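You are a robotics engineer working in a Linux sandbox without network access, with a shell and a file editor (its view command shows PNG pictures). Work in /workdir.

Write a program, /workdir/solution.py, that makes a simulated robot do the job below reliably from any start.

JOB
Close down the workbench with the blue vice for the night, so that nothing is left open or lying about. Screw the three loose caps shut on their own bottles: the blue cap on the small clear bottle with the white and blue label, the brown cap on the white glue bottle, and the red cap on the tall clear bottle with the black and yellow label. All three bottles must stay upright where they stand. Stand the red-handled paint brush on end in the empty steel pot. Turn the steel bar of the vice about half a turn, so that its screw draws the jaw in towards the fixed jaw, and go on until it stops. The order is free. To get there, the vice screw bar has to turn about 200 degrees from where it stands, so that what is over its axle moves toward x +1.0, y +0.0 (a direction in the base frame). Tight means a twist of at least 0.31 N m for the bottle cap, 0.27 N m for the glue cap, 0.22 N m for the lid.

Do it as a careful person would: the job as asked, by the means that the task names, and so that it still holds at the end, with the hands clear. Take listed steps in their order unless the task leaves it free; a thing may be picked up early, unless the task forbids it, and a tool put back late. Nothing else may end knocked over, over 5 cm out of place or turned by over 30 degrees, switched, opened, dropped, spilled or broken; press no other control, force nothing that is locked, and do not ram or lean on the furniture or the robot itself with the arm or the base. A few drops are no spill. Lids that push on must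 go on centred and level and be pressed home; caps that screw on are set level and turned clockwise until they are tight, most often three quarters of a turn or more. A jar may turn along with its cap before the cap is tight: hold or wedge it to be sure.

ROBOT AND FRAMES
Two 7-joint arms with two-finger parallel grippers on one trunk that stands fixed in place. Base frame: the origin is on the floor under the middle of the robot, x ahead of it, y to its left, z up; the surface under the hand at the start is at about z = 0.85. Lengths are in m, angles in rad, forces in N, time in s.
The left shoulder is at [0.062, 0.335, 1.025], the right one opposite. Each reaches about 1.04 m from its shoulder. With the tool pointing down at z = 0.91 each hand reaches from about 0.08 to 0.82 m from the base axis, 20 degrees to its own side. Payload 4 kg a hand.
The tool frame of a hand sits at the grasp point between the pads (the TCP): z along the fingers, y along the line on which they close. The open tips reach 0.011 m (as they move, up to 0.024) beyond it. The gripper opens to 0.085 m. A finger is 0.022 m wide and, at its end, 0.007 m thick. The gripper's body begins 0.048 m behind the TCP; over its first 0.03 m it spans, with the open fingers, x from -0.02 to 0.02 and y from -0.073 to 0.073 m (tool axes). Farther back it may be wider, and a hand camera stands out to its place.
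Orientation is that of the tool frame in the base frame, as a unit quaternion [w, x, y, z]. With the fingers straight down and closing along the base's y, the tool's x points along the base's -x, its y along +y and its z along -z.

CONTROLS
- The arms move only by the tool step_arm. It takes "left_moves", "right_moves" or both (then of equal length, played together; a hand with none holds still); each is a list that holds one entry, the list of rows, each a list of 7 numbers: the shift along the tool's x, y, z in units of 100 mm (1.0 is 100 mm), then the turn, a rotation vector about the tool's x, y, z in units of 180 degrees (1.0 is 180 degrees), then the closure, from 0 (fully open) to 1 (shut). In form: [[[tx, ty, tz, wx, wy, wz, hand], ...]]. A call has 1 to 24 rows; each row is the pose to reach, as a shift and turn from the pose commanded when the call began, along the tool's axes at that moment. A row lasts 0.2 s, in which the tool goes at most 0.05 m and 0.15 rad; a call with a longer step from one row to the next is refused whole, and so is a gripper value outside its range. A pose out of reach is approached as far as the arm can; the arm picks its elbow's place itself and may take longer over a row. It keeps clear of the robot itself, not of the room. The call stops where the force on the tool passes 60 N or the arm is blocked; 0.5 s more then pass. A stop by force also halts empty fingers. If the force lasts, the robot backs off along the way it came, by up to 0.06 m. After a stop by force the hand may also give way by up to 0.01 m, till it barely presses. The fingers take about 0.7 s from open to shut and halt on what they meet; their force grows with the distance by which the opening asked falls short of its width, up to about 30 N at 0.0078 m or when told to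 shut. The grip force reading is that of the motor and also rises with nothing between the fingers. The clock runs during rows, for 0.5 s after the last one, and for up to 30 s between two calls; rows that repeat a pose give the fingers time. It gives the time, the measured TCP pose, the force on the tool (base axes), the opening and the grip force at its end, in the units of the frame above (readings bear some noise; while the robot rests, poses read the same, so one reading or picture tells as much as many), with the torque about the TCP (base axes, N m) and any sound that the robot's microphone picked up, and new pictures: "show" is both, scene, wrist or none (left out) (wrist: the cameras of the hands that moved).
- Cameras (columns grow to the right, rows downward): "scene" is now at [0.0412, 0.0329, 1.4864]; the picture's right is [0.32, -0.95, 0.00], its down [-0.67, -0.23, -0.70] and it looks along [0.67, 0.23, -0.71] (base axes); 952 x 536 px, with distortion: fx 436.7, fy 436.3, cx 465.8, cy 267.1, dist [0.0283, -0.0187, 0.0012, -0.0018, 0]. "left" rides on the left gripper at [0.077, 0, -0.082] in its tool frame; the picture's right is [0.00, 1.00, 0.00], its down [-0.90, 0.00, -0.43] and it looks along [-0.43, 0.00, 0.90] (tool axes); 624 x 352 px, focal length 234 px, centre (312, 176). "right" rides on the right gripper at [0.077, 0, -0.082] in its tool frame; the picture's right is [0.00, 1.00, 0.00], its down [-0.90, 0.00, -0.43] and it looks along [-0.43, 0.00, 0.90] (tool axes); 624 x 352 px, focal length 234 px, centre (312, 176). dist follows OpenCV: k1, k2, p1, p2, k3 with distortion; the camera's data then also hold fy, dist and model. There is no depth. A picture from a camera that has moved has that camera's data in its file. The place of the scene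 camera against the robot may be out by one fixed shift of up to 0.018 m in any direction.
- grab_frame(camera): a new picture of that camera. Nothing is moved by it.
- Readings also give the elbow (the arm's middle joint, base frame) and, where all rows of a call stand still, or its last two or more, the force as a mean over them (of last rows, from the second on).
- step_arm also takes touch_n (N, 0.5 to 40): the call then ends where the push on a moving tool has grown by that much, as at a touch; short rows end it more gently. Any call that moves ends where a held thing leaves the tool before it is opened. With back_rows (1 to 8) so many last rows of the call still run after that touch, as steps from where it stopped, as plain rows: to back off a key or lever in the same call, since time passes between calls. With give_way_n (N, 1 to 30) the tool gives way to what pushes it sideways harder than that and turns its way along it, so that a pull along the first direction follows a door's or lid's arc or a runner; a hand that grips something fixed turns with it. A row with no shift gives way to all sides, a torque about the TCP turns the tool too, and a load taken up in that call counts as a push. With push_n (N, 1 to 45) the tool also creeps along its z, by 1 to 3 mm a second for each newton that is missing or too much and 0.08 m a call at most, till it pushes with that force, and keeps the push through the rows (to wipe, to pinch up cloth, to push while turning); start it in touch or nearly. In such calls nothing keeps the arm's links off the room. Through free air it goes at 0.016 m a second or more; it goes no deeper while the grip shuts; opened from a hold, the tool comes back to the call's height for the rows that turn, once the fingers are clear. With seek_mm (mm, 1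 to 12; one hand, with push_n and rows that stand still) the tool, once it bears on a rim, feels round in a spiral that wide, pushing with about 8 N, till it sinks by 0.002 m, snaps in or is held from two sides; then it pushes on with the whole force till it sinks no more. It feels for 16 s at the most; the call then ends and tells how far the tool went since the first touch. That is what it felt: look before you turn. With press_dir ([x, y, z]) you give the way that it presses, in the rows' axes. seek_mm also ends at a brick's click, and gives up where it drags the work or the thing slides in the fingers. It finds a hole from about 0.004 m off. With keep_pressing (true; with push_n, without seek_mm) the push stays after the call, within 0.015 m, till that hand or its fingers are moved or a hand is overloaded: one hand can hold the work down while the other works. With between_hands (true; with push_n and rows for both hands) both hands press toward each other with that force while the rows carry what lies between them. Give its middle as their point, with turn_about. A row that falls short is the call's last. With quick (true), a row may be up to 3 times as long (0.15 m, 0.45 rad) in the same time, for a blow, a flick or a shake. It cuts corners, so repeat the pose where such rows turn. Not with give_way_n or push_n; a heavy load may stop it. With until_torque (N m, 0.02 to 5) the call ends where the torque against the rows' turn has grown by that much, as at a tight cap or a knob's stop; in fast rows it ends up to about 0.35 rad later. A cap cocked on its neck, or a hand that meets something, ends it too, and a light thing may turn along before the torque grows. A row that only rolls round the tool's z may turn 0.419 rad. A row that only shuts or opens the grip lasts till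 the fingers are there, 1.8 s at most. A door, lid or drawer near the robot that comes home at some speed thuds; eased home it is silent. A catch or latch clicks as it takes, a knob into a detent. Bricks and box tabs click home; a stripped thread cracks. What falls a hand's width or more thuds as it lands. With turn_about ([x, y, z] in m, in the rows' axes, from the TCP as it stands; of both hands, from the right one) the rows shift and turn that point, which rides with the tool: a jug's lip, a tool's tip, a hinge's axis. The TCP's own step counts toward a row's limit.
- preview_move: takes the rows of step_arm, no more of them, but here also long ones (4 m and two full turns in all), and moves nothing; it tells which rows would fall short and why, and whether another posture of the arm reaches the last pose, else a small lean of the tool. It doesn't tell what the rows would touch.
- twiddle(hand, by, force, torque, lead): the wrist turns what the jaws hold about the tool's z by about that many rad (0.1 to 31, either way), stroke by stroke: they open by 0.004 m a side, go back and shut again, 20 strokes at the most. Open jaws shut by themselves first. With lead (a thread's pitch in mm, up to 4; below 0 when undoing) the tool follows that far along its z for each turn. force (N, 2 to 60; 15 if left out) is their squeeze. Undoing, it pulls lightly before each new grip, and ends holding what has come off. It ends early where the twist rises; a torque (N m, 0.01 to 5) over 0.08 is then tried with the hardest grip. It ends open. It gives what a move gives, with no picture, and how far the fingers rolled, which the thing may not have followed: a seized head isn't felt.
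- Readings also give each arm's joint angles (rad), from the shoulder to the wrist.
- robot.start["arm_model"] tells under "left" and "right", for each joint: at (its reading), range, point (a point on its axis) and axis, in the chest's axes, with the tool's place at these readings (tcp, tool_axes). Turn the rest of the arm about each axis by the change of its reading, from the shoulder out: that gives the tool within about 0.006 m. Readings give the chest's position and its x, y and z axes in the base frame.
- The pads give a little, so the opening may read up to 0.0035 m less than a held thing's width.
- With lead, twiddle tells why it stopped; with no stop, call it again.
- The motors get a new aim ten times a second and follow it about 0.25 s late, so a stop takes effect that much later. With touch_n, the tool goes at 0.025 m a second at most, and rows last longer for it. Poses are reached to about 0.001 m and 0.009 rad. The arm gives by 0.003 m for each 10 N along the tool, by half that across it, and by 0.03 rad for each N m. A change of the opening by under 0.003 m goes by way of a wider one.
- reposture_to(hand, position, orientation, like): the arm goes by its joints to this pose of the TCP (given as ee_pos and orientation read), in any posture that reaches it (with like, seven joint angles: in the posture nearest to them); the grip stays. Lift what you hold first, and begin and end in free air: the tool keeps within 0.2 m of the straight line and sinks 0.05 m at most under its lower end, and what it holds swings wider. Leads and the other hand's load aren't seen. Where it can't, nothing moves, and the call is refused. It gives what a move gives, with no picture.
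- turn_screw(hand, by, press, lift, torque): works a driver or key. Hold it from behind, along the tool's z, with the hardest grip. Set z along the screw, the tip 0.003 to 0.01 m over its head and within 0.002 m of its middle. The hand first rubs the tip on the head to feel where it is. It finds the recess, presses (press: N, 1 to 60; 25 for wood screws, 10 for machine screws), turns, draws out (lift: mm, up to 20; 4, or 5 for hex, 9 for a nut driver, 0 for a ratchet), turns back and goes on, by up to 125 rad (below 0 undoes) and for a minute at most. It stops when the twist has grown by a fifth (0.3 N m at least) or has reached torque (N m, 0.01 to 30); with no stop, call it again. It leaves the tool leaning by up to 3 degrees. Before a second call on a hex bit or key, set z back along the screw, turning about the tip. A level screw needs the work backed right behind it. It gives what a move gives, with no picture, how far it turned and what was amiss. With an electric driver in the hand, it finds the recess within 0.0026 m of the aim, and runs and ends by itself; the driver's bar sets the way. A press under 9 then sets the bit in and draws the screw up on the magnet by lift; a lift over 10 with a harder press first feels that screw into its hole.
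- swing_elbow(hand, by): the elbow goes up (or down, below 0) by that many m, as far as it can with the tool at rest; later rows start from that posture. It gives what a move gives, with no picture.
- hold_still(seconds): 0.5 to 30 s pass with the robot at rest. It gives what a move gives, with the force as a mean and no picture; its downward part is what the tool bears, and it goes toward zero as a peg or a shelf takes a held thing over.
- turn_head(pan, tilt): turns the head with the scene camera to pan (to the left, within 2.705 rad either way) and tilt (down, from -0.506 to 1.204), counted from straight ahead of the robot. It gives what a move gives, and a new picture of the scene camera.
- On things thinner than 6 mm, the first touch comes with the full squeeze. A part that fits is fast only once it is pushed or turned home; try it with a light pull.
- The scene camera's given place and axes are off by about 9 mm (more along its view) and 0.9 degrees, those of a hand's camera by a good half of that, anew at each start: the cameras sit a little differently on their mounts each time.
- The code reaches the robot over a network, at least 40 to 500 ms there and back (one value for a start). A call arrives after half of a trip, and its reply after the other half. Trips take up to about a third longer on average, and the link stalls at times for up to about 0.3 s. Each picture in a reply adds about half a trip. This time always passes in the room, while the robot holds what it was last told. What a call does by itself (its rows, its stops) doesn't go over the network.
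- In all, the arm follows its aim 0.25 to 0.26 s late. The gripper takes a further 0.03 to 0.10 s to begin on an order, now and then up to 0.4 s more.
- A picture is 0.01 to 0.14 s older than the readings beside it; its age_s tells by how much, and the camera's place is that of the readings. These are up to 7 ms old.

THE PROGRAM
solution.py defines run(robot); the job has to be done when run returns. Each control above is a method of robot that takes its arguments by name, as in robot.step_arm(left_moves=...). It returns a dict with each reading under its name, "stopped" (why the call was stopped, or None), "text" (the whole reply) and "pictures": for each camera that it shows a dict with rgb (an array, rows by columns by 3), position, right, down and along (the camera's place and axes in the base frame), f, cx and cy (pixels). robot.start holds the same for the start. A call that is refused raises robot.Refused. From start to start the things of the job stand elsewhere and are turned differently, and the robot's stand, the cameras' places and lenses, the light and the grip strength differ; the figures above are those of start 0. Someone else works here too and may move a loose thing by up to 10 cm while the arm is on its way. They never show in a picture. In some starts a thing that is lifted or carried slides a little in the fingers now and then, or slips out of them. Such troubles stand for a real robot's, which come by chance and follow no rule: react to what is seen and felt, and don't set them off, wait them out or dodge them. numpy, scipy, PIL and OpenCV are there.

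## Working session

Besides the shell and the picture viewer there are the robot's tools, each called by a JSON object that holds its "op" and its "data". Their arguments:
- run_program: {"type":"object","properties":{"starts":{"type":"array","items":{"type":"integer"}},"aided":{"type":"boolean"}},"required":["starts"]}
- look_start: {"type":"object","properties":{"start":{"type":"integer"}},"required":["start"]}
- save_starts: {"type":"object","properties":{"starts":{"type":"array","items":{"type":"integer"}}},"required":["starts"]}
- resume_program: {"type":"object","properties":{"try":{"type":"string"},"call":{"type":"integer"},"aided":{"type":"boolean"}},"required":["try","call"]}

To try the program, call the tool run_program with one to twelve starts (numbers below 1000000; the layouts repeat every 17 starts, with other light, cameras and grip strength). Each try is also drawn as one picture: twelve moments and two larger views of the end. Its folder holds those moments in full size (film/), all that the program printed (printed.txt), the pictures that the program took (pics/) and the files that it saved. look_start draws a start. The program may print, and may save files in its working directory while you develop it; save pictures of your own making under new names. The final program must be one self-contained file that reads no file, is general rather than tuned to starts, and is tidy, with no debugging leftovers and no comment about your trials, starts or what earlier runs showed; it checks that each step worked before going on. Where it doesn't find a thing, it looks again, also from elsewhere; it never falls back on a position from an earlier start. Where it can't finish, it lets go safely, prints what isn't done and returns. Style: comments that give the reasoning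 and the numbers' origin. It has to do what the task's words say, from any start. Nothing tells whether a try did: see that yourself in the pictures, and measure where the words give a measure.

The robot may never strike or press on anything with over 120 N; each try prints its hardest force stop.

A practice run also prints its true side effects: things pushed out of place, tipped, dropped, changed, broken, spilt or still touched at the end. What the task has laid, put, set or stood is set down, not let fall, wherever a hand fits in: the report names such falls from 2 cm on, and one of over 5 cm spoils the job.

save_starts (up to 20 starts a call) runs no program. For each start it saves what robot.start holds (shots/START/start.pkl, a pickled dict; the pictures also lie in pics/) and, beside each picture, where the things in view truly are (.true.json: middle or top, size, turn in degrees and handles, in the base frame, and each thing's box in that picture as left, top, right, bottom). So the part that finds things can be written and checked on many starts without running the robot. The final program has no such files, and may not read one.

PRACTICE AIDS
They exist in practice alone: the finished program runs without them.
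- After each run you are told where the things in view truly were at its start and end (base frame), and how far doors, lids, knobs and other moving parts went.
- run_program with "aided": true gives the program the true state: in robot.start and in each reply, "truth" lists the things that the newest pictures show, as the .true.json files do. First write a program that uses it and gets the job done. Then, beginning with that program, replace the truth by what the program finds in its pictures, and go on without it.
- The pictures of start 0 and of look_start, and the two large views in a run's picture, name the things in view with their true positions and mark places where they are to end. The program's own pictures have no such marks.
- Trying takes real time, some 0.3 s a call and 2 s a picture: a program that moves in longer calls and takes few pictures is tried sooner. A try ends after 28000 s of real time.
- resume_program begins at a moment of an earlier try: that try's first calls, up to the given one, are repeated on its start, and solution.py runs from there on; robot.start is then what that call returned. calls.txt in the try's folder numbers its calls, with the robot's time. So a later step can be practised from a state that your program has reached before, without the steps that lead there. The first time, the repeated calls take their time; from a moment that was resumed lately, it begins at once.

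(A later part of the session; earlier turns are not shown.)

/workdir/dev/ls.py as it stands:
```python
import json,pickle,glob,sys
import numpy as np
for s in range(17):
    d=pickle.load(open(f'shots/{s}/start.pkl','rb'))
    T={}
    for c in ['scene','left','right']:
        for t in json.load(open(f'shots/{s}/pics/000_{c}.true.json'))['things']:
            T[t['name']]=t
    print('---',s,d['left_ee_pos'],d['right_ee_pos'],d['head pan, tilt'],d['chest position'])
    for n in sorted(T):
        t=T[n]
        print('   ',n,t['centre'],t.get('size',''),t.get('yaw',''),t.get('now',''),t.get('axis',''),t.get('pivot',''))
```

View /workdir/dev/m0.jpg

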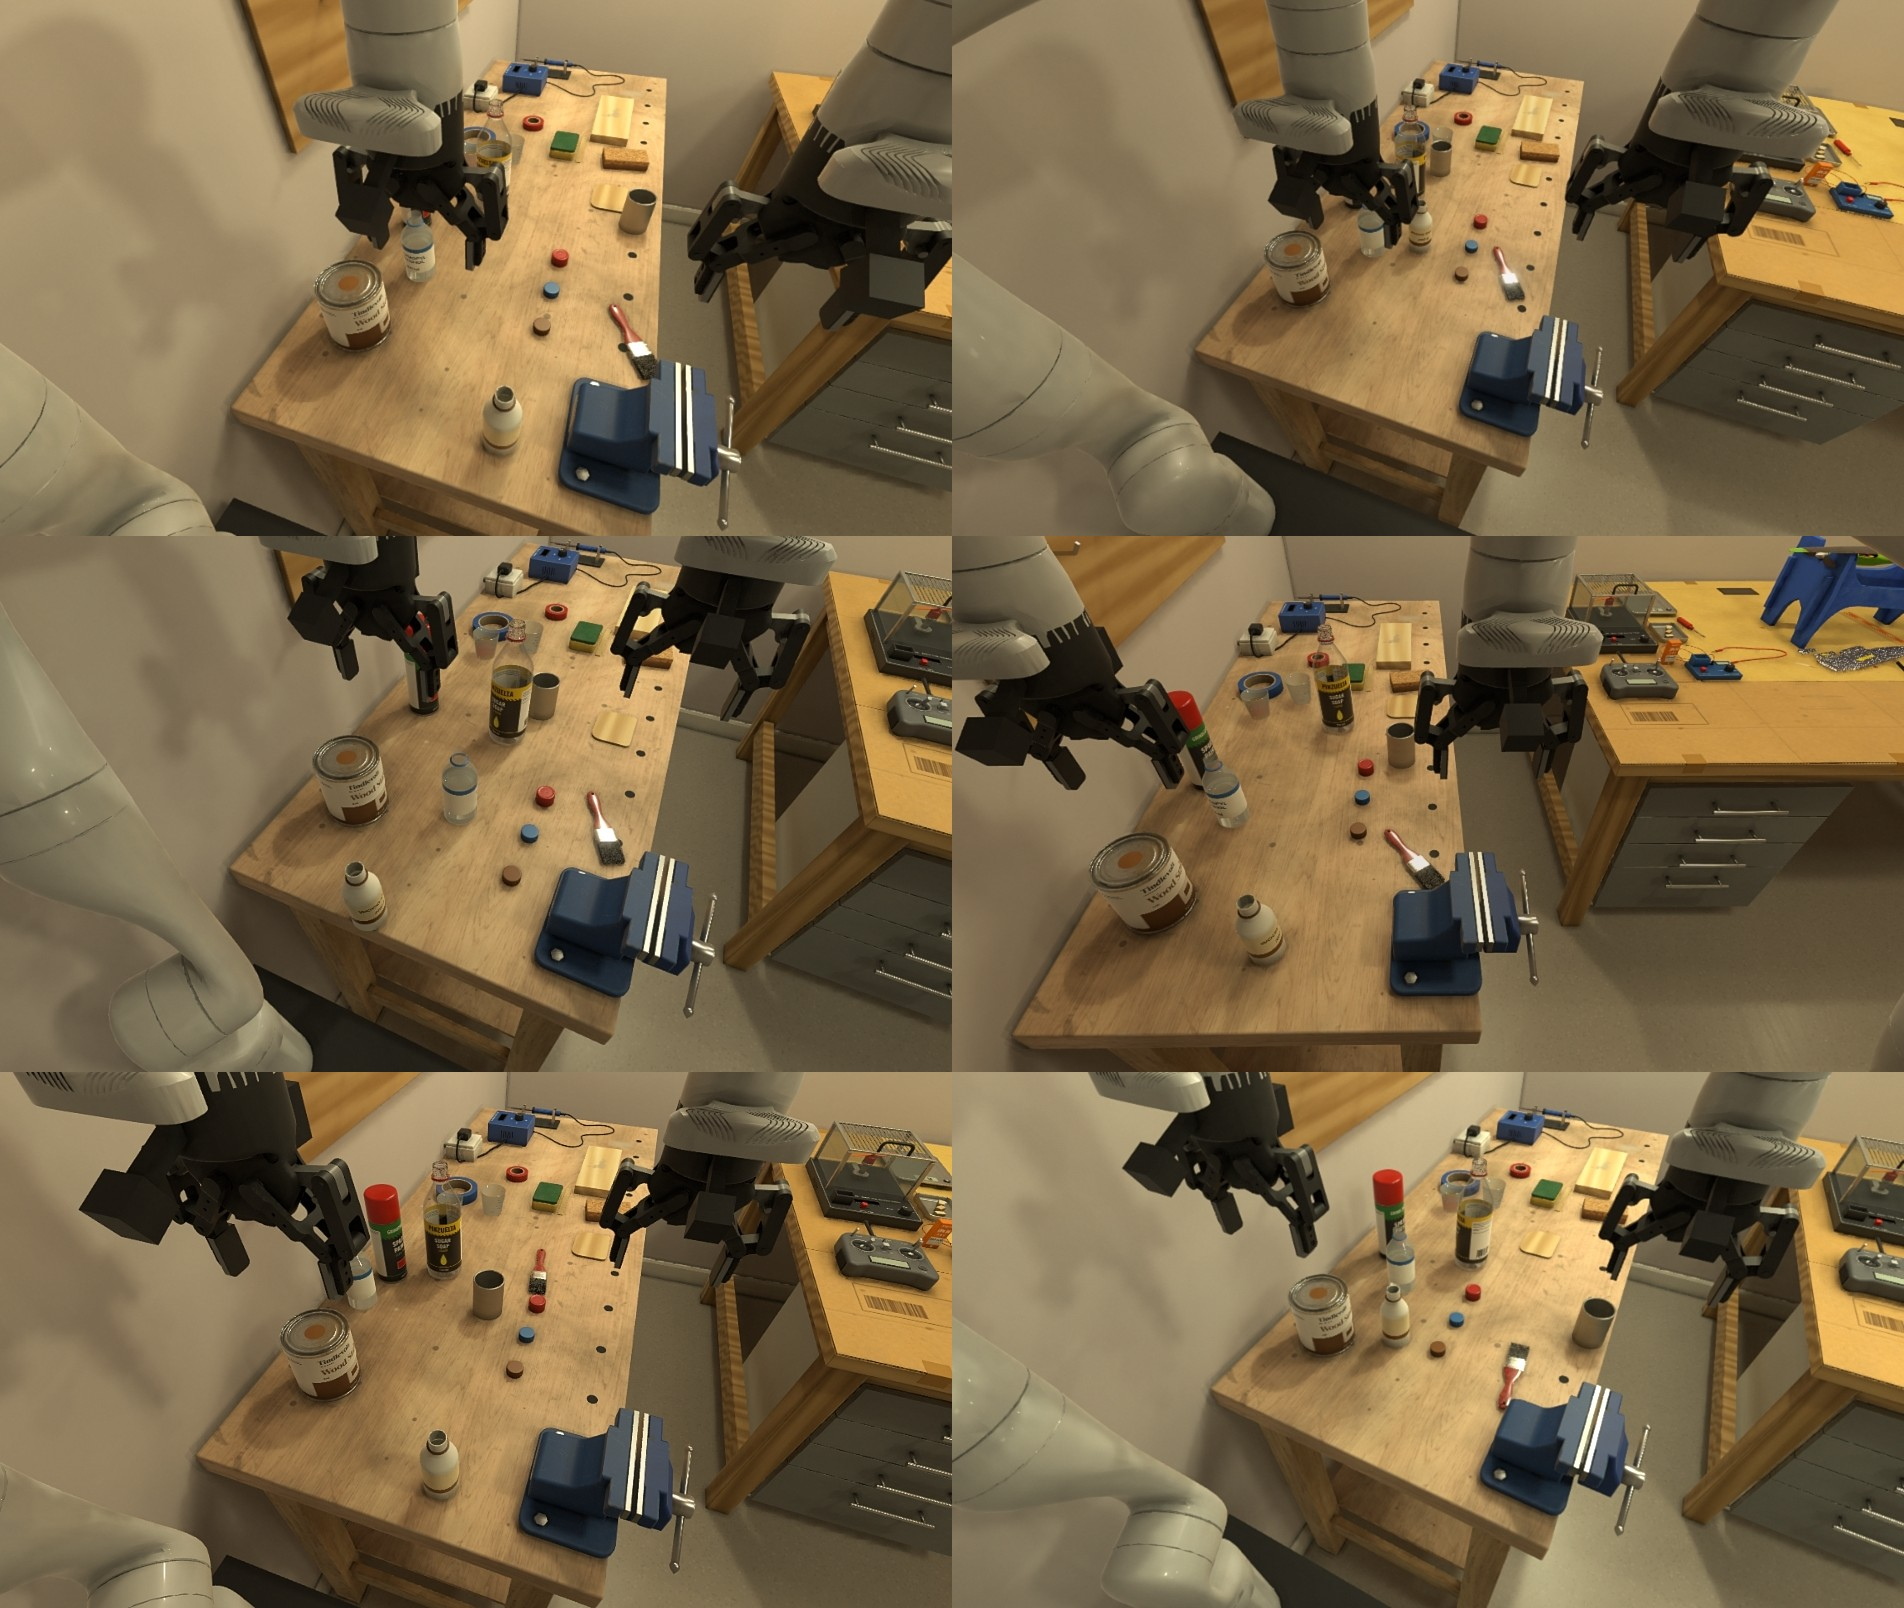

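View /workdir/dev/m1.jpg

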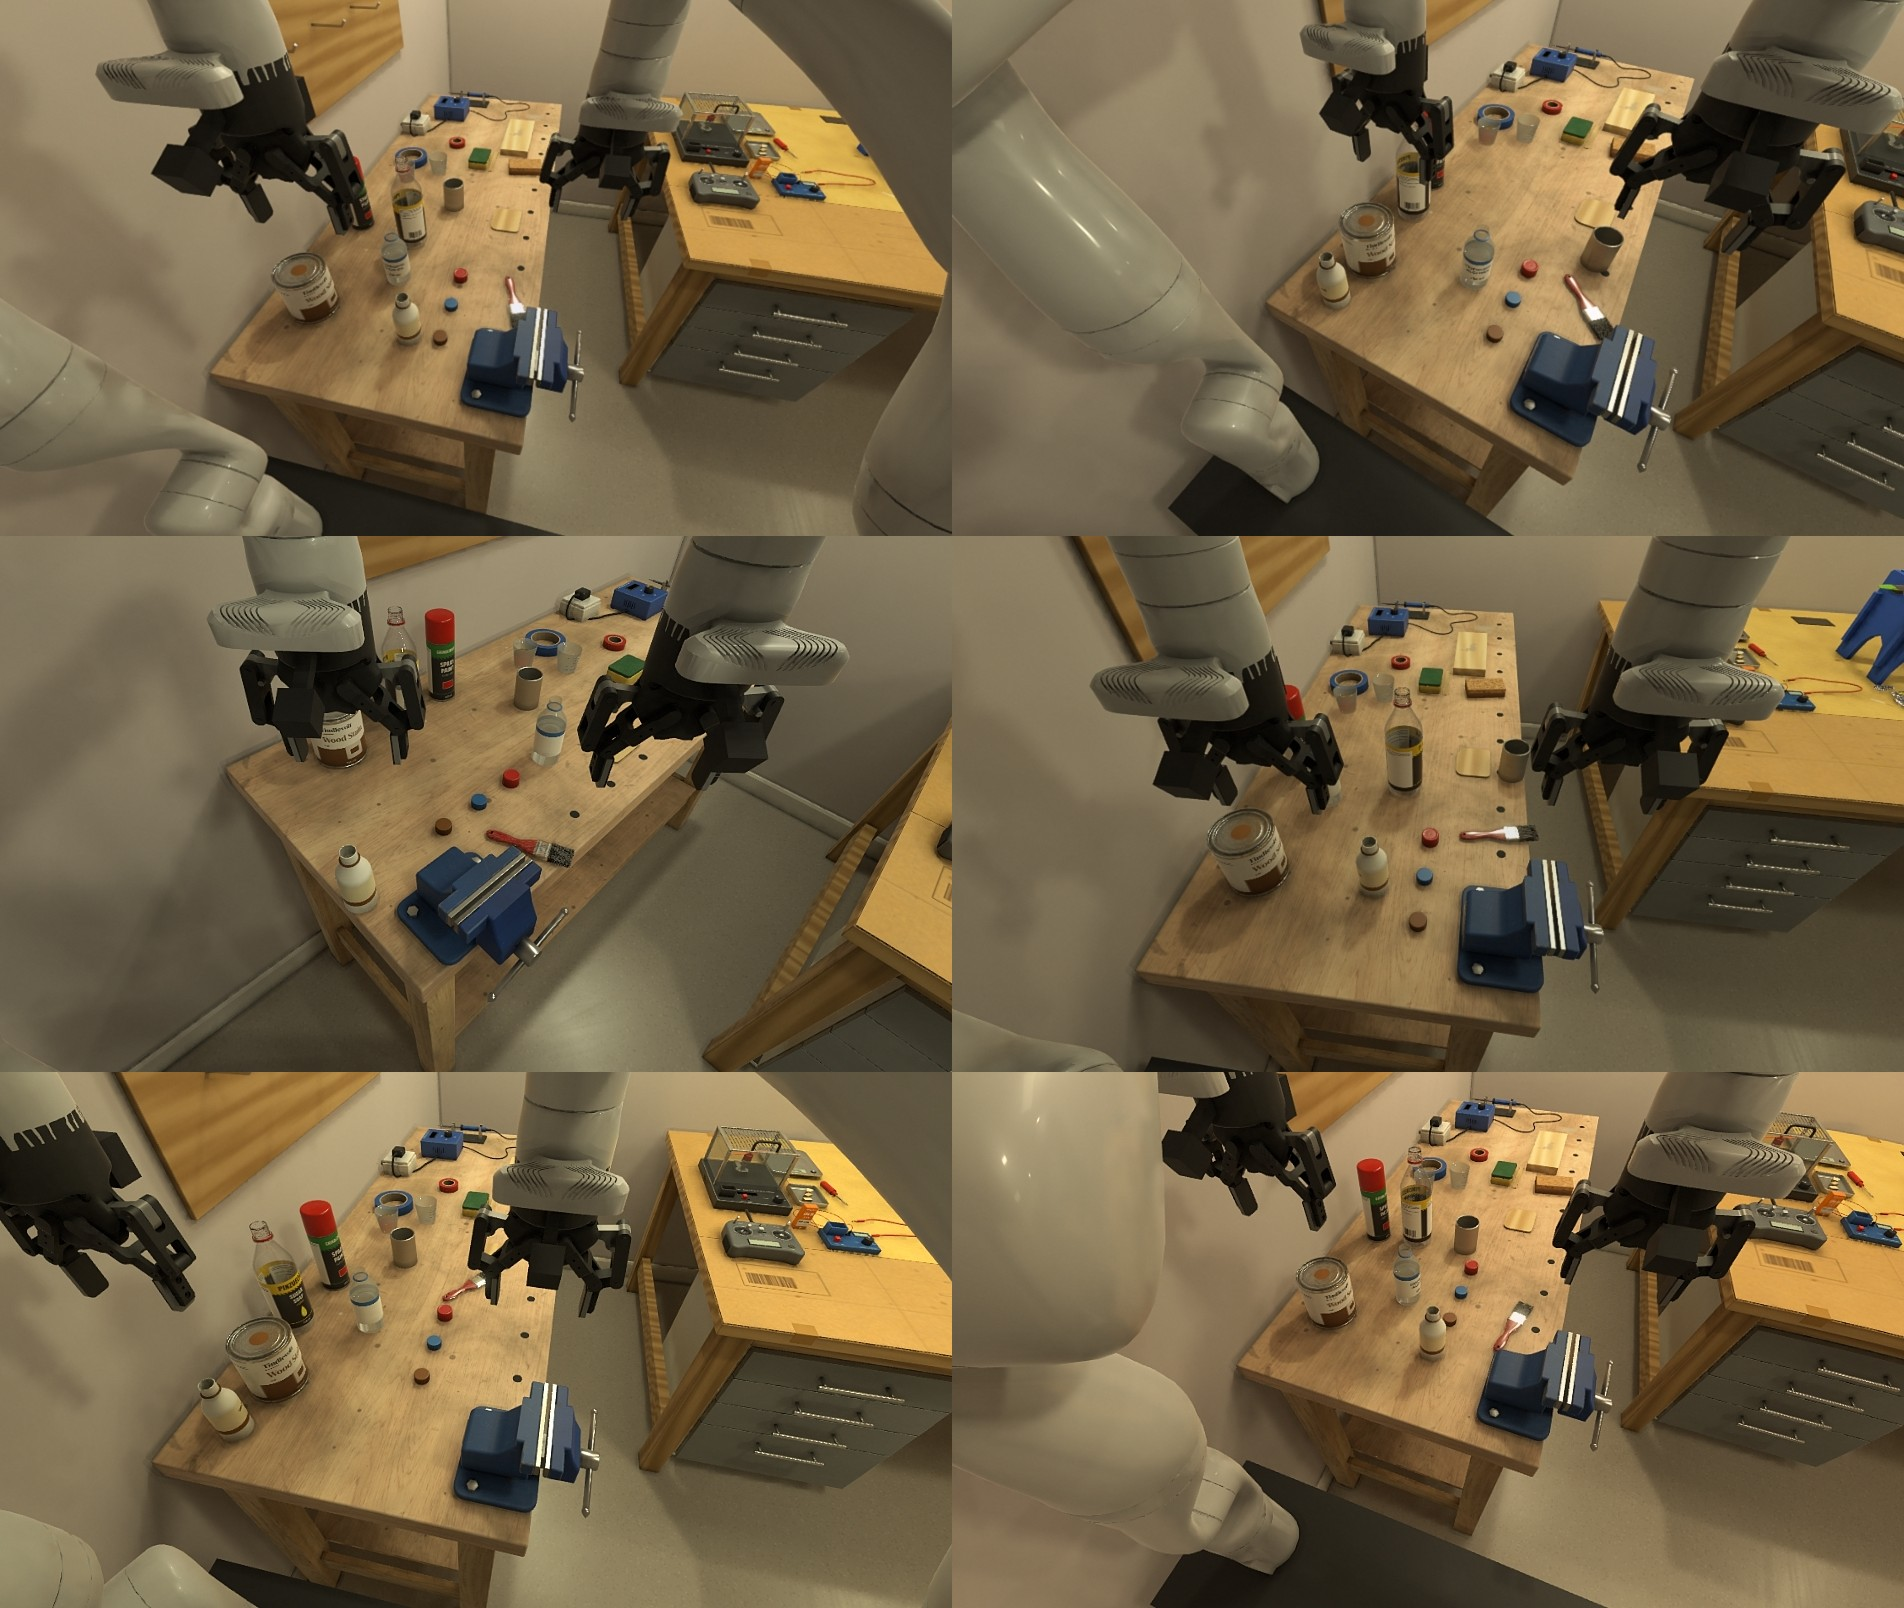

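View /workdir/dev/m2.jpg

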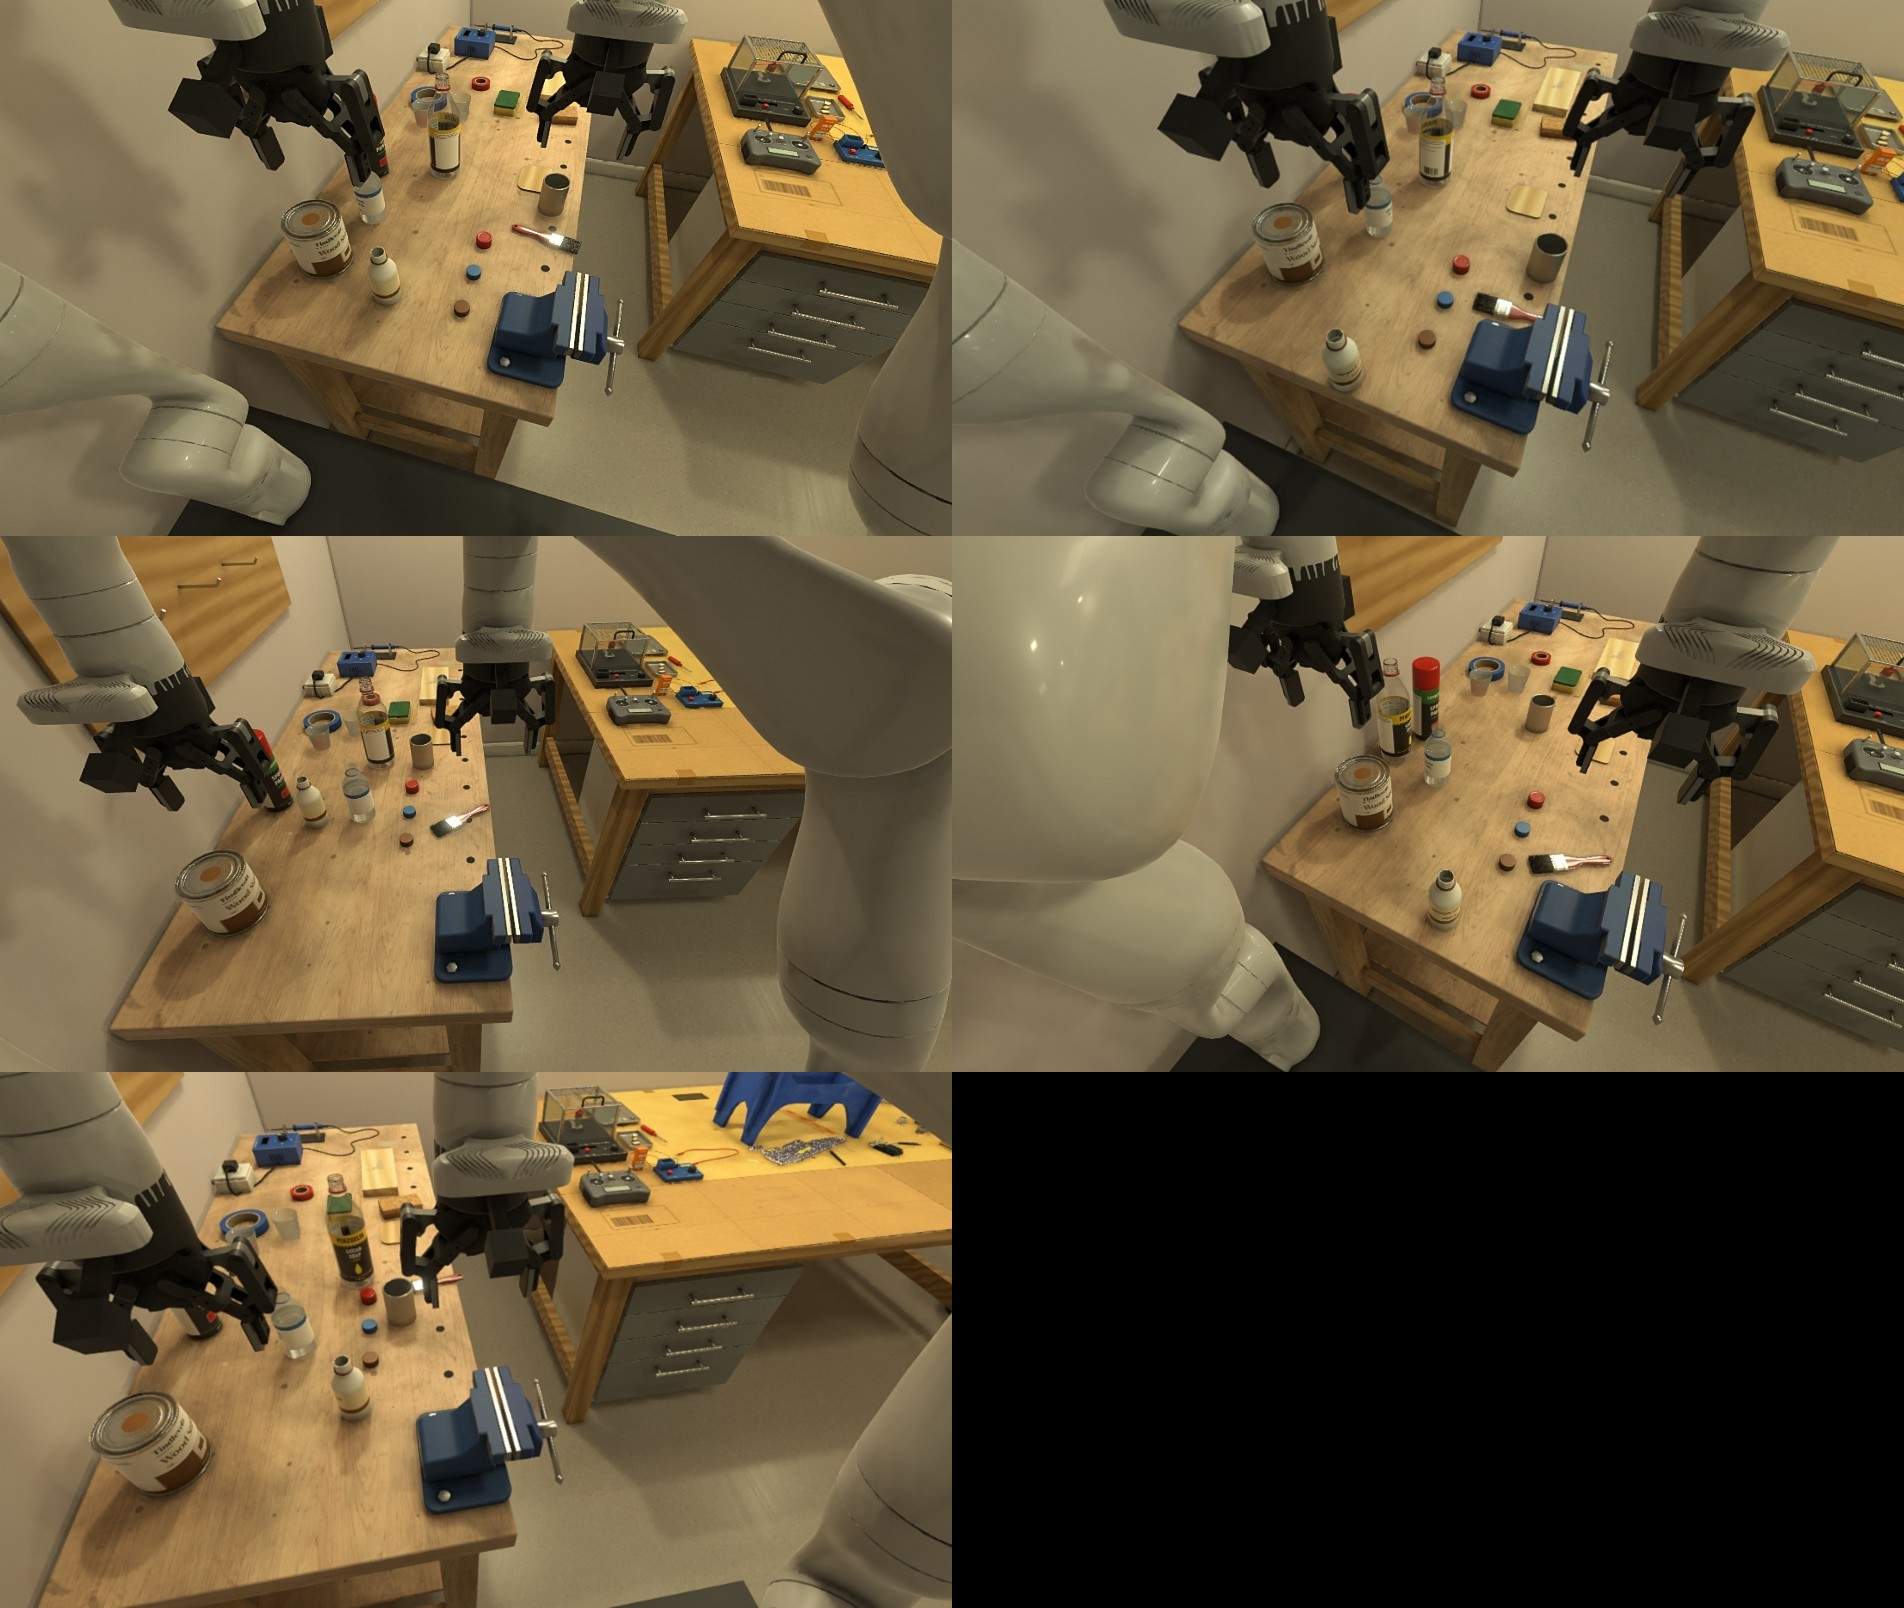

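```bash
cd /workdir; python3 dev/ls.py | tail -n +129
```

```text
    alcohol bottle [0.596, 0.384, 0.924] [0.058, 0.058, 0.148] -139.0   
    bottle cap [0.493, 0.12, 0.858] [0.03, 0.03, 0.016] -90.0   
    brush pot [0.739, -0.006, 0.89] [0.06, 0.06, 0.08] -61.0   
    glue cap [0.403, 0.12, 0.858] [0.03, 0.03, 0.016] -90.0   
    lid [0.583, 0.12, 0.861] [0.035, 0.035, 0.022] -90.0   
    paint brush [0.634, -0.009, 0.856] [0.154, 0.036, 0.012] -100.0   
    round glue bottle [0.399, 0.268, 0.914] [0.052, 0.052, 0.128] 95.0   
    sugar soap bottle [0.804, 0.276, 0.971] [0.076, 0.076, 0.243] 59.0   
    vice jaw [0.38, -0.074, 0.92]   0.0033 [0.0, -1.0, 0.0] 
    vice screw bar [0.38, -0.149, 0.896]   200.0 [0.0, -1.0, 0.0] [0.38, -0.132, 0.896]
    wood stain tin [0.45, 0.425, 0.909] [0.108, 0.108, 0.118] -10.0   
--- 13 [0.285, 0.2458, 1.2369] [0.4594, -0.0188, 1.2041] [0.407, 0.864] [0.0, -0.0001, 1.0247]
    alcohol bottle [0.607, 0.369, 0.924] [0.058, 0.058, 0.148] 32.0   
    bottle cap [0.477, 0.17, 0.858] [0.03, 0.03, 0.016] -90.0   
    brush pot [0.62, 0.02, 0.89] [0.06, 0.06, 0.08] -170.0   
    glue cap [0.387, 0.17, 0.858] [0.03, 0.03, 0.016] -90.0   
    lid [0.567, 0.17, 0.861] [0.035, 0.035, 0.022] -90.0   
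    paint brush [0.501, 0.044, 0.856] [0.154, 0.036, 0.012] 92.0   
    round glue bottle [0.278, 0.265, 0.914] [0.052, 0.052, 0.128] -3.0   
    sugar soap bottle [0.816, 0.322, 0.971] [0.076, 0.076, 0.243] 155.0   
    vice jaw [0.38, -0.024, 0.92]   0.0033 [0.0, -1.0, 0.0] 
    vice screw bar [0.38, -0.099, 0.896]   200.0 [0.0, -1.0, 0.0] [0.38, -0.082, 0.896]
    wood stain tin [0.45, 0.475, 0.909] [0.108, 0.108, 0.118] -10.0   
--- 14 [0.369, 0.2746, 1.2042] [0.4572, -0.0495, 1.204] [-0.037, 0.745] [-0.0001, 0.0, 1.0248]
    alcohol bottle [0.699, 0.23, 0.924] [0.058, 0.058, 0.148] 68.0   
    brush pot [0.899, 0.097, 0.89] [0.06, 0.06, 0.08] -152.0   
    glue cap [0.607, 0.12, 0.858] [0.03, 0.03, 0.016] -90.0   
    paint brush [0.67, -0.004, 0.856] [0.154, 0.036, 0.012] 123.0   
    round glue bottle [0.684, 0.335, 0.914] [0.052, 0.052, 0.128] 104.0   
    sugar soap bottle [0.912, 0.214, 0.971] [0.076, 0.076, 0.243] 31.0   
    vice jaw [0.38, -0.074, 0.92]   0.0033 [0.0, -1.0, 0.0] 
    vice screw bar [0.38, -0.149, 0.896]   200.0 [0.0, -1.0, 0.0] [0.38, -0.132, 0.896]
    wood stain tin [0.45, 0.425, 0.909] [0.108, 0.108, 0.118] -10.0   
--- 15 [0.3091, 0.3404, 1.224] [0.376, 0.013, 1.2043] [0.497, 0.822] [-0.0001, -0.0001, 1.0247]
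    alcohol bottle [0.612, 0.343, 0.924] [0.058, 0.058, 0.148] -137.0   
    bottle cap [0.554, 0.12, 0.858] [0.03, 0.03, 0.016] -90.0   
    brush pot [0.916, 0.2, 0.89] [0.06, 0.06, 0.08] -145.0   
    glue cap [0.464, 0.12, 0.858] [0.03, 0.03, 0.016] -90.0   
    lid [0.644, 0.12, 0.861] [0.035, 0.035, 0.022] -90.0   
    paint brush [0.523, 0.016, 0.856] [0.154, 0.036, 0.012] 123.0   
    round glue bottle [0.313, 0.18, 0.914] [0.052, 0.052, 0.128] -42.0   
    sugar soap bottle [0.646, 0.472, 0.971] [0.076, 0.076, 0.243] 5.0   
    vice jaw [0.38, -0.074, 0.92]   0.0033 [0.0, -1.0, 0.0] 
    vice screw bar [0.38, -0.149, 0.896]   200.0 [0.0, -1.0, 0.0] [0.38, -0.132, 0.896]
    wood stain tin [0.45, 0.425, 0.909] [0.108, 0.108, 0.118] -10.0   
--- 16 [0.338, 0.1654, 1.2041] [0.366, -0.0869, 1.204] [-0.176, 0.812] [-0.0002, -0.0, 1.025]
    alcohol bottle [0.662, 0.201, 0.924] [0.058, 0.058, 0.148] -177.0   
    brush pot [0.719, 0.004, 0.89] [0.06, 0.06, 0.08] -176.0   
    foam model stand [1.564, -1.513, 0.943] [0.489, 0.26, 0.286] -90.0   
    glue cap [0.604, 0.07, 0.858] [0.03, 0.03, 0.016] -90.0   
    paint brush [0.81, -0.065, 0.856] [0.154, 0.036, 0.012] 100.0   
    round glue bottle [0.501, 0.097, 0.914] [0.052, 0.052, 0.128] 174.0   
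    sugar soap bottle [0.862, 0.092, 0.971] [0.076, 0.076, 0.243] -77.0   
    vice jaw [0.38, -0.124, 0.92]   0.0033 [0.0, -1.0, 0.0] 
    vice screw bar [0.38, -0.199, 0.896]   200.0 [0.0, -1.0, 0.0] [0.38, -0.182, 0.896]
    wood stain tin [0.45, 0.375, 0.909] [0.108, 0.108, 0.118] -10.0   
```

```bash
cd /workdir; cat > dev/base.py <<'E'
import numpy as np, json, pickle
from scipy.spatial.transform import Rotation as Rot
np.set_printoptions(precision=4,suppress=True,linewidth=160)
Z=np.array([0,0,1.])
def rv(v): return Rot.from_rotvec(v).as_matrix()
def qR(q): return Rot.from_quat([q[1],q[2],q[3],q[0]]).as_matrix()
def Rq(R):
    q=Rot.from_matrix(R).as_quat(); return [float(q[3]),float(q[0]),float(q[1]),float(q[2])]
DOWN=np.diag([-1.,1,-1])
def ori(yaw,lean=0.,roll=0.):
    # lean: 0 down, pi/2 horizontal pointing along yaw
    return rv(Z*yaw)@rv([0,-lean,0])@DOWN@rv([0,0,roll])
class Bot:
    def __init__(s,robot):
        s.r=robot; s.last=robot.start; s.truth={}
        s.cmd={}; s.cl={}
        for h in('left','right'):
            s.cmd[h]=s.pose(h); s.cl[h]=0. if s.last[h+'_grip_force']<3 else 1.
        s.note(robot.start)
    def note(s,r):
        if 'left_ee_pos' in r: s.last=r
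        t=r.get('truth')
        if t:
            for x in (t['things'] if isinstance(t,dict) else t): s.truth[x['name']]=x
        return r
    def pose(s,h): return np.array(s.last[h+'_ee_pos']),qR(s.last[h+'_orientation'])
    def sync(s,h): s.cmd[h]=s.pose(h)
    def say(s,h,tag=''):
        r=s.last
        print(tag,'t',r['time_s'],'p',r[h+'_ee_pos'],'F',r[h+'_ft_force'],'M',r[h+'_moment'],'w',r[h+'_grip_width'],r[h+'_grip_force'],'q',r[h+'_joint angles'],'stop:',r['stopped'],flush=True)
    def rows(s,h,poses,cl):
        p0,R0=s.cmd[h]
        return [[*map(float,R0.T@(p-p0)*10),*map(float,Rot.from_matrix(R0.T@R).as_rotvec()/np.pi),float(cl)] for p,R in poses]
    def play(s,h,poses,cl=None,**kw):
        if cl is not None: s.cl[h]=cl
        for i in range(0,len(poses),24):
            ch=poses[i:i+24]
            k=dict(kw)
            if i+24<len(poses): k.pop('show',None)
            r=s.note(s.r.step_arm(**{h+'_moves':[s.rows(h,ch,s.cl[h])]},**k))
            s.cmd[h]=ch[-1]
            if r['stopped'] or 'push_n' in kw or 'give_way_n' in kw: s.sync(h)
            if r['stopped']: break
        return r
    def line(s,a,b,dp=.045,da=.14):
        w=Rot.from_matrix(b[1]@a[1].T).as_rotvec()
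        n=int(max(1,np.ceil(np.linalg.norm(b[0]-a[0])/dp),np.ceil(np.linalg.norm(w)/da)))
        return [(a[0]+(b[0]-a[0])*k/n,rv(w*k/n)@a[1]) for k in range(1,n+1)]
    def go(s,h,p,R=None,cl=None,dp=.045,da=.14,**kw):
        R=s.cmd[h][1] if R is None else R
        return s.play(h,s.line(s.cmd[h],(np.array(p,float),R),dp,da),cl,**kw)
    def by(s,h,d,**kw): return s.go(h,s.cmd[h][0]+np.array(d),**kw)
    def grip(s,h,cl,**kw): return s.play(h,[s.cmd[h]],cl,**kw)
    def arc(s,h,c,axis,ang,da=.14):
        p,R=s.cmd[h]; n=int(np.ceil(abs(ang)/da)); c=np.array(c)
        return [(c+rv(np.array(axis)*ang*k/n)@(p-c),rv(np.array(axis)*ang*k/n)@R) for k in range(1,n+1)]
    def show(s,*names):
        for n in names:
            t=s.truth.get(n)
            print('   T',{k:v for k,v in t.items() if k not in('box','size')} if t else n+' none')
E
cat > dev/e1.py <<'E'
def run(robot):
    import os,time
    print(os.getcwd(),os.listdir('.'),os.path.exists('/workdir/dev/base.py'),os.cpu_count())
    print([a for a in dir(robot) if not a.startswith('_')])
    b=Bot(robot); h='right'
    print(type(robot.start['truth']),list(b.truth))
    b.go('left',[.33,.33,1.25])
    cap=np.array(b.truth['glue cap']['centre']); bt=b.truth['round glue bottle']; bot=np.array(bt['centre']); top=bt['foot_top_z'][1]
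    R=ori(0)
    r=b.go(h,[cap[0],cap[1],1.0],R,cl=.35,show='both'); b.say(h,'above')
    print(r['text'])
    b.go(h,[cap[0],cap[1],.877],show='wrist'); b.say(h,'down')
    b.grip(h,1,show='wrist'); b.say(h,'grip')
    b.go(h,[cap[0],cap[1],top+.06]); b.say(h,'up')
    b.go(h,[bot[0],bot[1],top+.04],show='both'); b.say(h,'over'); b.show('glue cap','round glue bottle')
    r=b.go(h,[bot[0],bot[1],top+.0],dp=.003,touch_n=4,show='both'); b.say(h,'touch'); b.show('glue cap','round glue bottle')
    print(r['text'])
    r=b.play(h,b.arc(h,b.cmd[h][0],Z,2.5),push_n=5,show='both'); b.say(h,'back'); b.show('glue cap','round glue bottle')
    print(r['text'])
    for i in range(5):
        r=b.play(h,b.arc(h,b.cmd[h][0],Z,-1.0),push_n=20,until_torque=.4,show='wrist'); b.say(h,'turn'); b.show('glue cap','round glue bottle')
        if r['stopped']: break
    print(r['text'])
    b.grip(h,.4)
    b.by(h,[0,0,.05],show='both'); b.show('glue cap','round glue bottle')
E
cat dev/base.py dev/e1.py > solution.py
```

```text
(no output)
```

{"op": "run_program", "data": {"starts": [0], "aided": true}}

```text
start 0: the program ran to its end; ended at 33 s after 15 calls; force stops 0; side effects: none; picture: runs/002_start0/film.png
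truly, at the start (base frame, m): alcohol bottle middle [0.608, 0.326, 0.924], turned -96.0 degrees; round glue bottle middle [0.333, 0.087, 0.914], turned 128.0 degrees; sugar soap bottle middle [0.878, 0.257, 0.971], turned -116.0 degrees; paint brush middle [0.568, -0.082, 0.856], turned -150.0 degrees; brush pot middle [0.887, -0.064, 0.89], turned 179.0 degrees; vice screw bar middle [0.38, -0.199, 0.896], turned to 200.0 degrees (shut 0.0, open 200.0); vice jaw middle [0.38, -0.124, 0.92], slid to 0.0033 (shut 0.0, open 0.08); wood stain tin middle [0.45, 0.375, 0.909], turned -10.0 degrees; glue cap middle [0.544, 0.07, 0.858], turned -90.0 degrees
truly, at the end (base frame, m): alcohol bottle middle [0.608, 0.326, 0.924], turned -96.0 degrees; round glue bottle middle [0.333, 0.088, 0.914], turned -165.0 degrees; sugar soap bottle middle [0.878, 0.257, 0.971], turned -116.0 degrees; paint brush middle [0.568, -0.082, 0.856], turned -150.0 degrees; brush pot middle [0.887, -0.064, 0.89], turned 179.0 degrees; vice screw bar middle [0.38, -0.199, 0.896], turned to 200.0 degrees (shut 0.0, open 200.0); glue cap middle [0.333, 0.088, 0.974], turned 90.0 degrees; vice jaw middle [0.38, -0.124, 0.92], slid to 0.0033 (shut 0.0, open 0.08); wood stain tin middle [0.45, 0.375, 0.909], turned -10.0 degrees; bottle cap middle [0.634, 0.07, 0.858], turned -90.0 degrees; lid middle [0.724, 0.07, 0.861], turned -90.0 degrees
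truly, parts that move: vice screw bar turns from 0 (shut) to 200 (open) degrees: 200 at the start, 200 to 200 on the way, 200 at the end; vice jaw slides from 0 (shut) to 80 (open) mm: 3.3 at the start, 3.3 to 3.3 on the way, 3.3 at the end
 None
   T {'name': 'glue cap', 'centre': [0.332, 0.087, 0.975], 'yaw': -99.0, 'tilt': 0, 'foot_top_z': [0.967, 0.983]}
   T {'name': 'round glue bottle', 'centre': [0.332, 0.087, 0.914], 'yaw': -132.0, 'tilt': 0, 'foot_top_z': [0.85, 0.978]}
turn t 25.4 p [0.3325, 0.0872, 0.9915] F [0.2, -0.8, 17.7] M [-0.11, -0.06, -0.01] w 0.0296 29.7 q [0.365, 0.92, -1.445, 1.351, 0.908, 1.613, 0.304] stop: None
   T {'name': 'glue cap', 'centre': [0.332, 0.087, 0.975], 'yaw': -156.0, 'tilt': 0, 'foot_top_z': [0.966, 0.983]}
   T {'name': 'round glue bottle', 'centre': [0.332, 0.087, 0.914], 'yaw': -132.0, 'tilt': 0, 'foot_top_z': [0.85, 0.978]}
turn t 27.8 p [0.3327, 0.0875, 0.9909] F [-1.3, -1.6, 19.5] M [-0.18, -0.15, 0.0] w 0.0296 29.5 q [0.4, 0.782, -1.19, 1.351, 0.709, 1.473, -0.555] stop: None
   T {'name': 'glue cap', 'centre': [0.333, 0.087, 0.974], 'yaw': 147.0, 'tilt': 0, 'foot_top_z': [0.966, 0.982]}
   T {'name': 'round glue bottle', 'centre': [0.332, 0.087, 0.914], 'yaw': -133.0, 'tilt': 0, 'foot_top_z': [0.85, 0.978]}
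turn t 30.1 p [0.3332, 0.0884, 0.9905] F [1.7, -0.3, 21.0] M [-0.24, -0.09, 0.05] w 0.0296 29.4 q [0.489, 0.651, -0.908, 1.37, 0.511, 1.353, -1.407] stop: None
   T {'name': 'glue cap', 'centre': [0.333, 0.088, 0.974], 'yaw': 90.0, 'tilt': 0, 'foot_top_z': [0.965, 0.982]}
   T {'name': 'round glue bottle', 'centre': [0.334, 0.089, 0.914], 'yaw': -165.0, 'tilt': 0, 'foot_top_z': [0.85, 0.978]}
time_s: 30.1
left_ee_pos: [0.3318, 0.3271, 1.2517]
left_orientation: [0.0, 0.0, 1.0, 0.0]
left_ft_force: [0.5, -0.7, 0.4]
left_moment: [0.0, -0.01, 0.02]
left_grip_width: 0.0852
left_grip_force: 0.0
left_joint angles: [0.808, -0.089, 0.702, 1.258, 0.061, 1.951, 3.056]
left_elbow: [0.0412, 0.3601, 1.4443]
right_ee_pos: [0.3332, 0.0884, 0.9905]
right_orientation: [-0.004, 1.0, -0.004, 0.002]
right_ft_force: [1.7, -0.3, 21.0]
right_moment: [-0.24, -0.09, 0.05]
right_grip_width: 0.0296
right_grip_force: 29.4
right_joint angles: [0.489, 0.651, -0.908, 1.37, 0.511, 1.353, -1.407]
right_elbow: [0.2859, -0.2164, 1.3636]
right joints allow a turn about the tool's z of: [1.92, -4.887]
chest position: [-0.0, -0.0001, 1.025]
chest axes: [[1.0, 0.0, 0.0002], [0.0, 1.0, 0.0001], [-0.0002, -0.0001, 1.0]]
head pan, tilt: [0.326, 0.792]
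   T {'name': 'glue cap', 'centre': [0.333, 0.088, 0.974], 'yaw': 90.0, 'tilt': 0, 'foot_top_z': [0.966, 0.982]}
   T {'name': 'round glue bottle', 'centre': [0.333, 0.088, 0.914], 'yaw': -165.0, 'tilt': 0, 'foot_top_z': [0.85, 0.978]}
```

```bash
cd /workdir; ls runs/002_start0 runs/002_start0/*/ | head -70; grep -v '^left_\|^right_\|^chest\|^head' runs/002_start0/printed.txt | cut -c1-260 | head -40; cat runs/002_start0/calls.txt | cut -c1-150
```

```text
runs/002_start0:
calls.txt
film
film.png
pics
printed.txt
solution.py

runs/002_start0/film/:
00_0s.png
01_5s.png
02_5s.png
03_11s.png
04_14s.png
05_18s.png
06_18s.png
07_25s.png
08_32s.png
09_33s.png
10_33s.png
11_33s.png

runs/002_start0/pics/:
000_left.json
000_left.png
000_right.json
000_right.png
000_scene.json
000_scene.png
002_right.json
002_right.png
002_scene.json
002_scene.png
003_right.json
003_right.png
004_right.json
004_right.png
006_right.json
006_right.png
006_scene.json
006_scene.png
007_right.json
007_right.png
007_scene.json
007_scene.png
008_right.json
008_right.png
008_scene.json
008_scene.png
009_right.json
009_right.png
010_right.json
010_right.png
011_right.json
011_right.png
013_right.json
013_right.png
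014_right.json
014_right.png
017_right.json
017_right.png
017_scene.json
017_scene.png
/workdir/runs/002_start0 ['.link', 'solution.py', 'printed.txt', 'pics'] True 2
['Refused', 'start']
<class 'list'> ['alcohol bottle', 'round glue bottle', 'sugar soap bottle', 'paint brush', 'brush pot', 'vice screw bar', 'vice jaw', 'wood stain tin', 'glue cap']
above t 4.6 p [0.5458, 0.073, 0.9996] F [0.1, 0.8, 0.2] M [0.0, 0.0, 0.02] w 0.0552 0.0 q [0.674, 0.859, -0.051, 0.686, 0.038, 1.599, 2.435] stop: None
time_s: 4.6
right joints allow a turn about the tool's z of: [5.76, -0.698]
down t 6.2 p [0.5439, 0.0701, 0.8752] F [-0.7, -0.2, 0.2] M [0.0, -0.02, 0.03] w 0.0552 0.0 q [0.672, 0.904, -0.038, 0.995, 0.031, 1.244, 2.435] stop: None
grip t 7.6 p [0.5439, 0.0702, 0.8751] F [0.5, -0.4, 0.0] M [0.0, -0.02, 0.02] w 0.0296 30.0 q [0.672, 0.904, -0.038, 0.995, 0.031, 1.244, 2.435] stop: None
up t 9.3 p [0.5425, 0.069, 1.0381] F [-1.1, -0.5, -0.5] M [0.01, -0.01, 0.0] w 0.0296 29.8 q [0.681, 0.846, -0.028, 0.585, 0.021, 1.71, 2.445] stop: None
over t 11.2 p [0.3347, 0.0854, 1.0158] F [-0.4, -0.1, 1.7] M [0.01, -0.02, -0.01] w 0.0296 29.5 q [0.937, 0.478, -0.075, 1.33, 0.035, 1.335, 2.129] stop: None
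   T {'name': 'glue cap', 'centre': [0.335, 0.086, 0.999], 'yaw': -90.0, 'tilt': 0, 'foot_top_z': [0.991, 1.007]}
   T {'name': 'round glue bottle', 'centre': [0.333, 0.087, 0.914], 'yaw': 128.0, 'tilt': 0, 'foot_top_z': [0.85, 0.978]}
touch t 14.2 p [0.3333, 0.087, 0.9933] F [0.3, -0.2, 0.5] M [0.01, -0.02, -0.03] w 0.0296 29.8 q [0.937, 0.494, -0.082, 1.377, 0.04, 1.272, 2.121] stop: stopped in row 10 (right hand): the force on the tool changed by as much as was asked; the commanded pose n
   T {'name': 'glue cap', 'centre': [0.333, 0.087, 0.976], 'yaw': -90.0, 'tilt': 0, 'foot_top_z': [0.968, 0.984]}
   T {'name': 'round glue bottle', 'centre': [0.333, 0.087, 0.914], 'yaw': 128.0, 'tilt': 0, 'foot_top_z': [0.85, 0.978]}
time_s: 14.2
right joints allow a turn about the tool's z of: [6.109, -1.745]
stopped in row 10 (right hand): the force on the tool changed by as much as was asked; the commanded pose now lies on the row's line, as far along as the tool got
back t 18.0 p [0.3326, 0.0864, 0.9934] F [0.0, -0.8, 2.1] M [0.02, 0.02, 0.0] w 0.0296 29.9 q [0.422, 1.243, -1.96, 1.36, 1.304, 2.002, 3.082] stop: None
   T {'name': 'glue cap', 'centre': [0.333, 0.087, 0.977], 'yaw': 16.0, 'tilt': 0, 'foot_top_z': [0.968, 0.985]}
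   T {'name': 'round glue bottle', 'centre': [0.333, 0.086, 0.914], 'yaw': -129.0, 'tilt': 0, 'foot_top_z': [0.85, 0.978]}
time_s: 18.0
right hand out of reach, approached as far as the arm can: row 14 (row 14: joint 6, 7 at its end (1 is at the shoulder); short by 0.0 m and 0.105 rad)
right joints allow a turn about the tool's z of: [6.283, 0.0]
turn t 20.6 p [0.3317, 0.0872, 0.9928] F [1.7, -2.5, 19.5] M [-0.08, -0.11, 0.0] w 0.0296 29.2 q [0.396, 1.178, -1.857, 1.363, 1.229, 1.911, 2.112] stop: None
   T {'name': 'glue cap', 'centre': [0.332, 0.087, 0.976], 'yaw': -42.0, 'tilt': 0, 'foot_top_z': [0.968, 0.984]}
   T {'name': 'round glue bottle', 'centre': [0.332, 0.086, 0.914], 'yaw': -131.0, 'tilt': 0, 'foot_top_z': [0.85, 0.978]}
turn t 23.0 p [0.3317, 0.0872, 0.992] F [-0.6, -1.2, 19.1] M [-0.13, -0.09, 0.0] w 0.0296 29.9 q [0.37, 1.054, -1.665, 1.358, 1.084, 1.763, 1.187] stop: None
   T {'name': 'glue cap', 'centre': [0.332, 0.087, 0.975], 'yaw': -99.0, 'tilt': 0, 'foot_top_z': [0.967, 0.983]}
   T {'name': 'round glue bottle', 'centre': [0.332, 0.087, 0.914], 'yaw': -132.0, 'tilt': 0, 'foot_top_z': [0.85, 0.978]}
turn t 25.4 p [0.3325, 0.0872, 0.9915] F [0.2, -0.8, 17.7] M [-0.11, -0.06, -0.01] w 0.0296 29.7 q [0.365, 0.92, -1.445, 1.351, 0.908, 1.613, 0.304] stop: None
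   T {'name': 'glue cap', 'centre': [0.332, 0.087, 0.975], 'yaw': -156.0, 'tilt': 0, 'foot_top_z': [0.966, 0.983]}
   T {'name': 'round glue bottle', 'centre': [0.332, 0.087, 0.914], 'yaw': -132.0, 'tilt': 0, 'foot_top_z': [0.85, 0.978]}
turn t 27.8 p [0.3327, 0.0875, 0.9909] F [-1.3, -1.6, 19.5] M [-0.18, -0.15, 0.0] w 0.0296 29.5 q [0.4, 0.782, -1.19, 1.351, 0.709, 1.473, -0.555] stop: None
   T {'name': 'glue cap', 'centre': [0.333, 0.087, 0.974], 'yaw': 147.0, 'tilt': 0, 'foot_top_z': [0.966, 0.982]}
   T {'name': 'round glue bottle', 'centre': [0.332, 0.087, 0.914], 'yaw': -133.0, 'tilt': 0, 'foot_top_z': [0.85, 0.978]}
turn t 30.1 p [0.3332, 0.0884, 0.9905] F [1.7, -0.3, 21.0] M [-0.24, -0.09, 0.05] w 0.0296 29.4 q [0.489, 0.651, -0.908, 1.37, 0.511, 1.353, -1.407] stop: None
   T {'name': 'glue cap', 'centre': [0.333, 0.088, 0.974], 'yaw': 90.0, 'tilt': 0, 'foot_top_z': [0.965, 0.982]}
   T {'name': 'round glue bottle', 'centre': [0.334, 0.089, 0.914], 'yaw': -165.0, 'tilt': 0, 'foot_top_z': [0.85, 0.978]}
time_s: 30.1
1 2.2 s step_arm
2 4.6 s step_arm
3 6.2 s step_arm
4 7.6 s step_arm
5 9.3 s step_arm
6 11.2 s step_arm
7 14.2 s step_arm
8 18.0 s step_arm
9 20.6 s step_arm
10 23.0 s step_arm
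11 25.4 s step_arm
12 27.8 s step_arm
13 30.1 s step_arm
14 31.9 s step_arm
15 33.1 s step_arm
```

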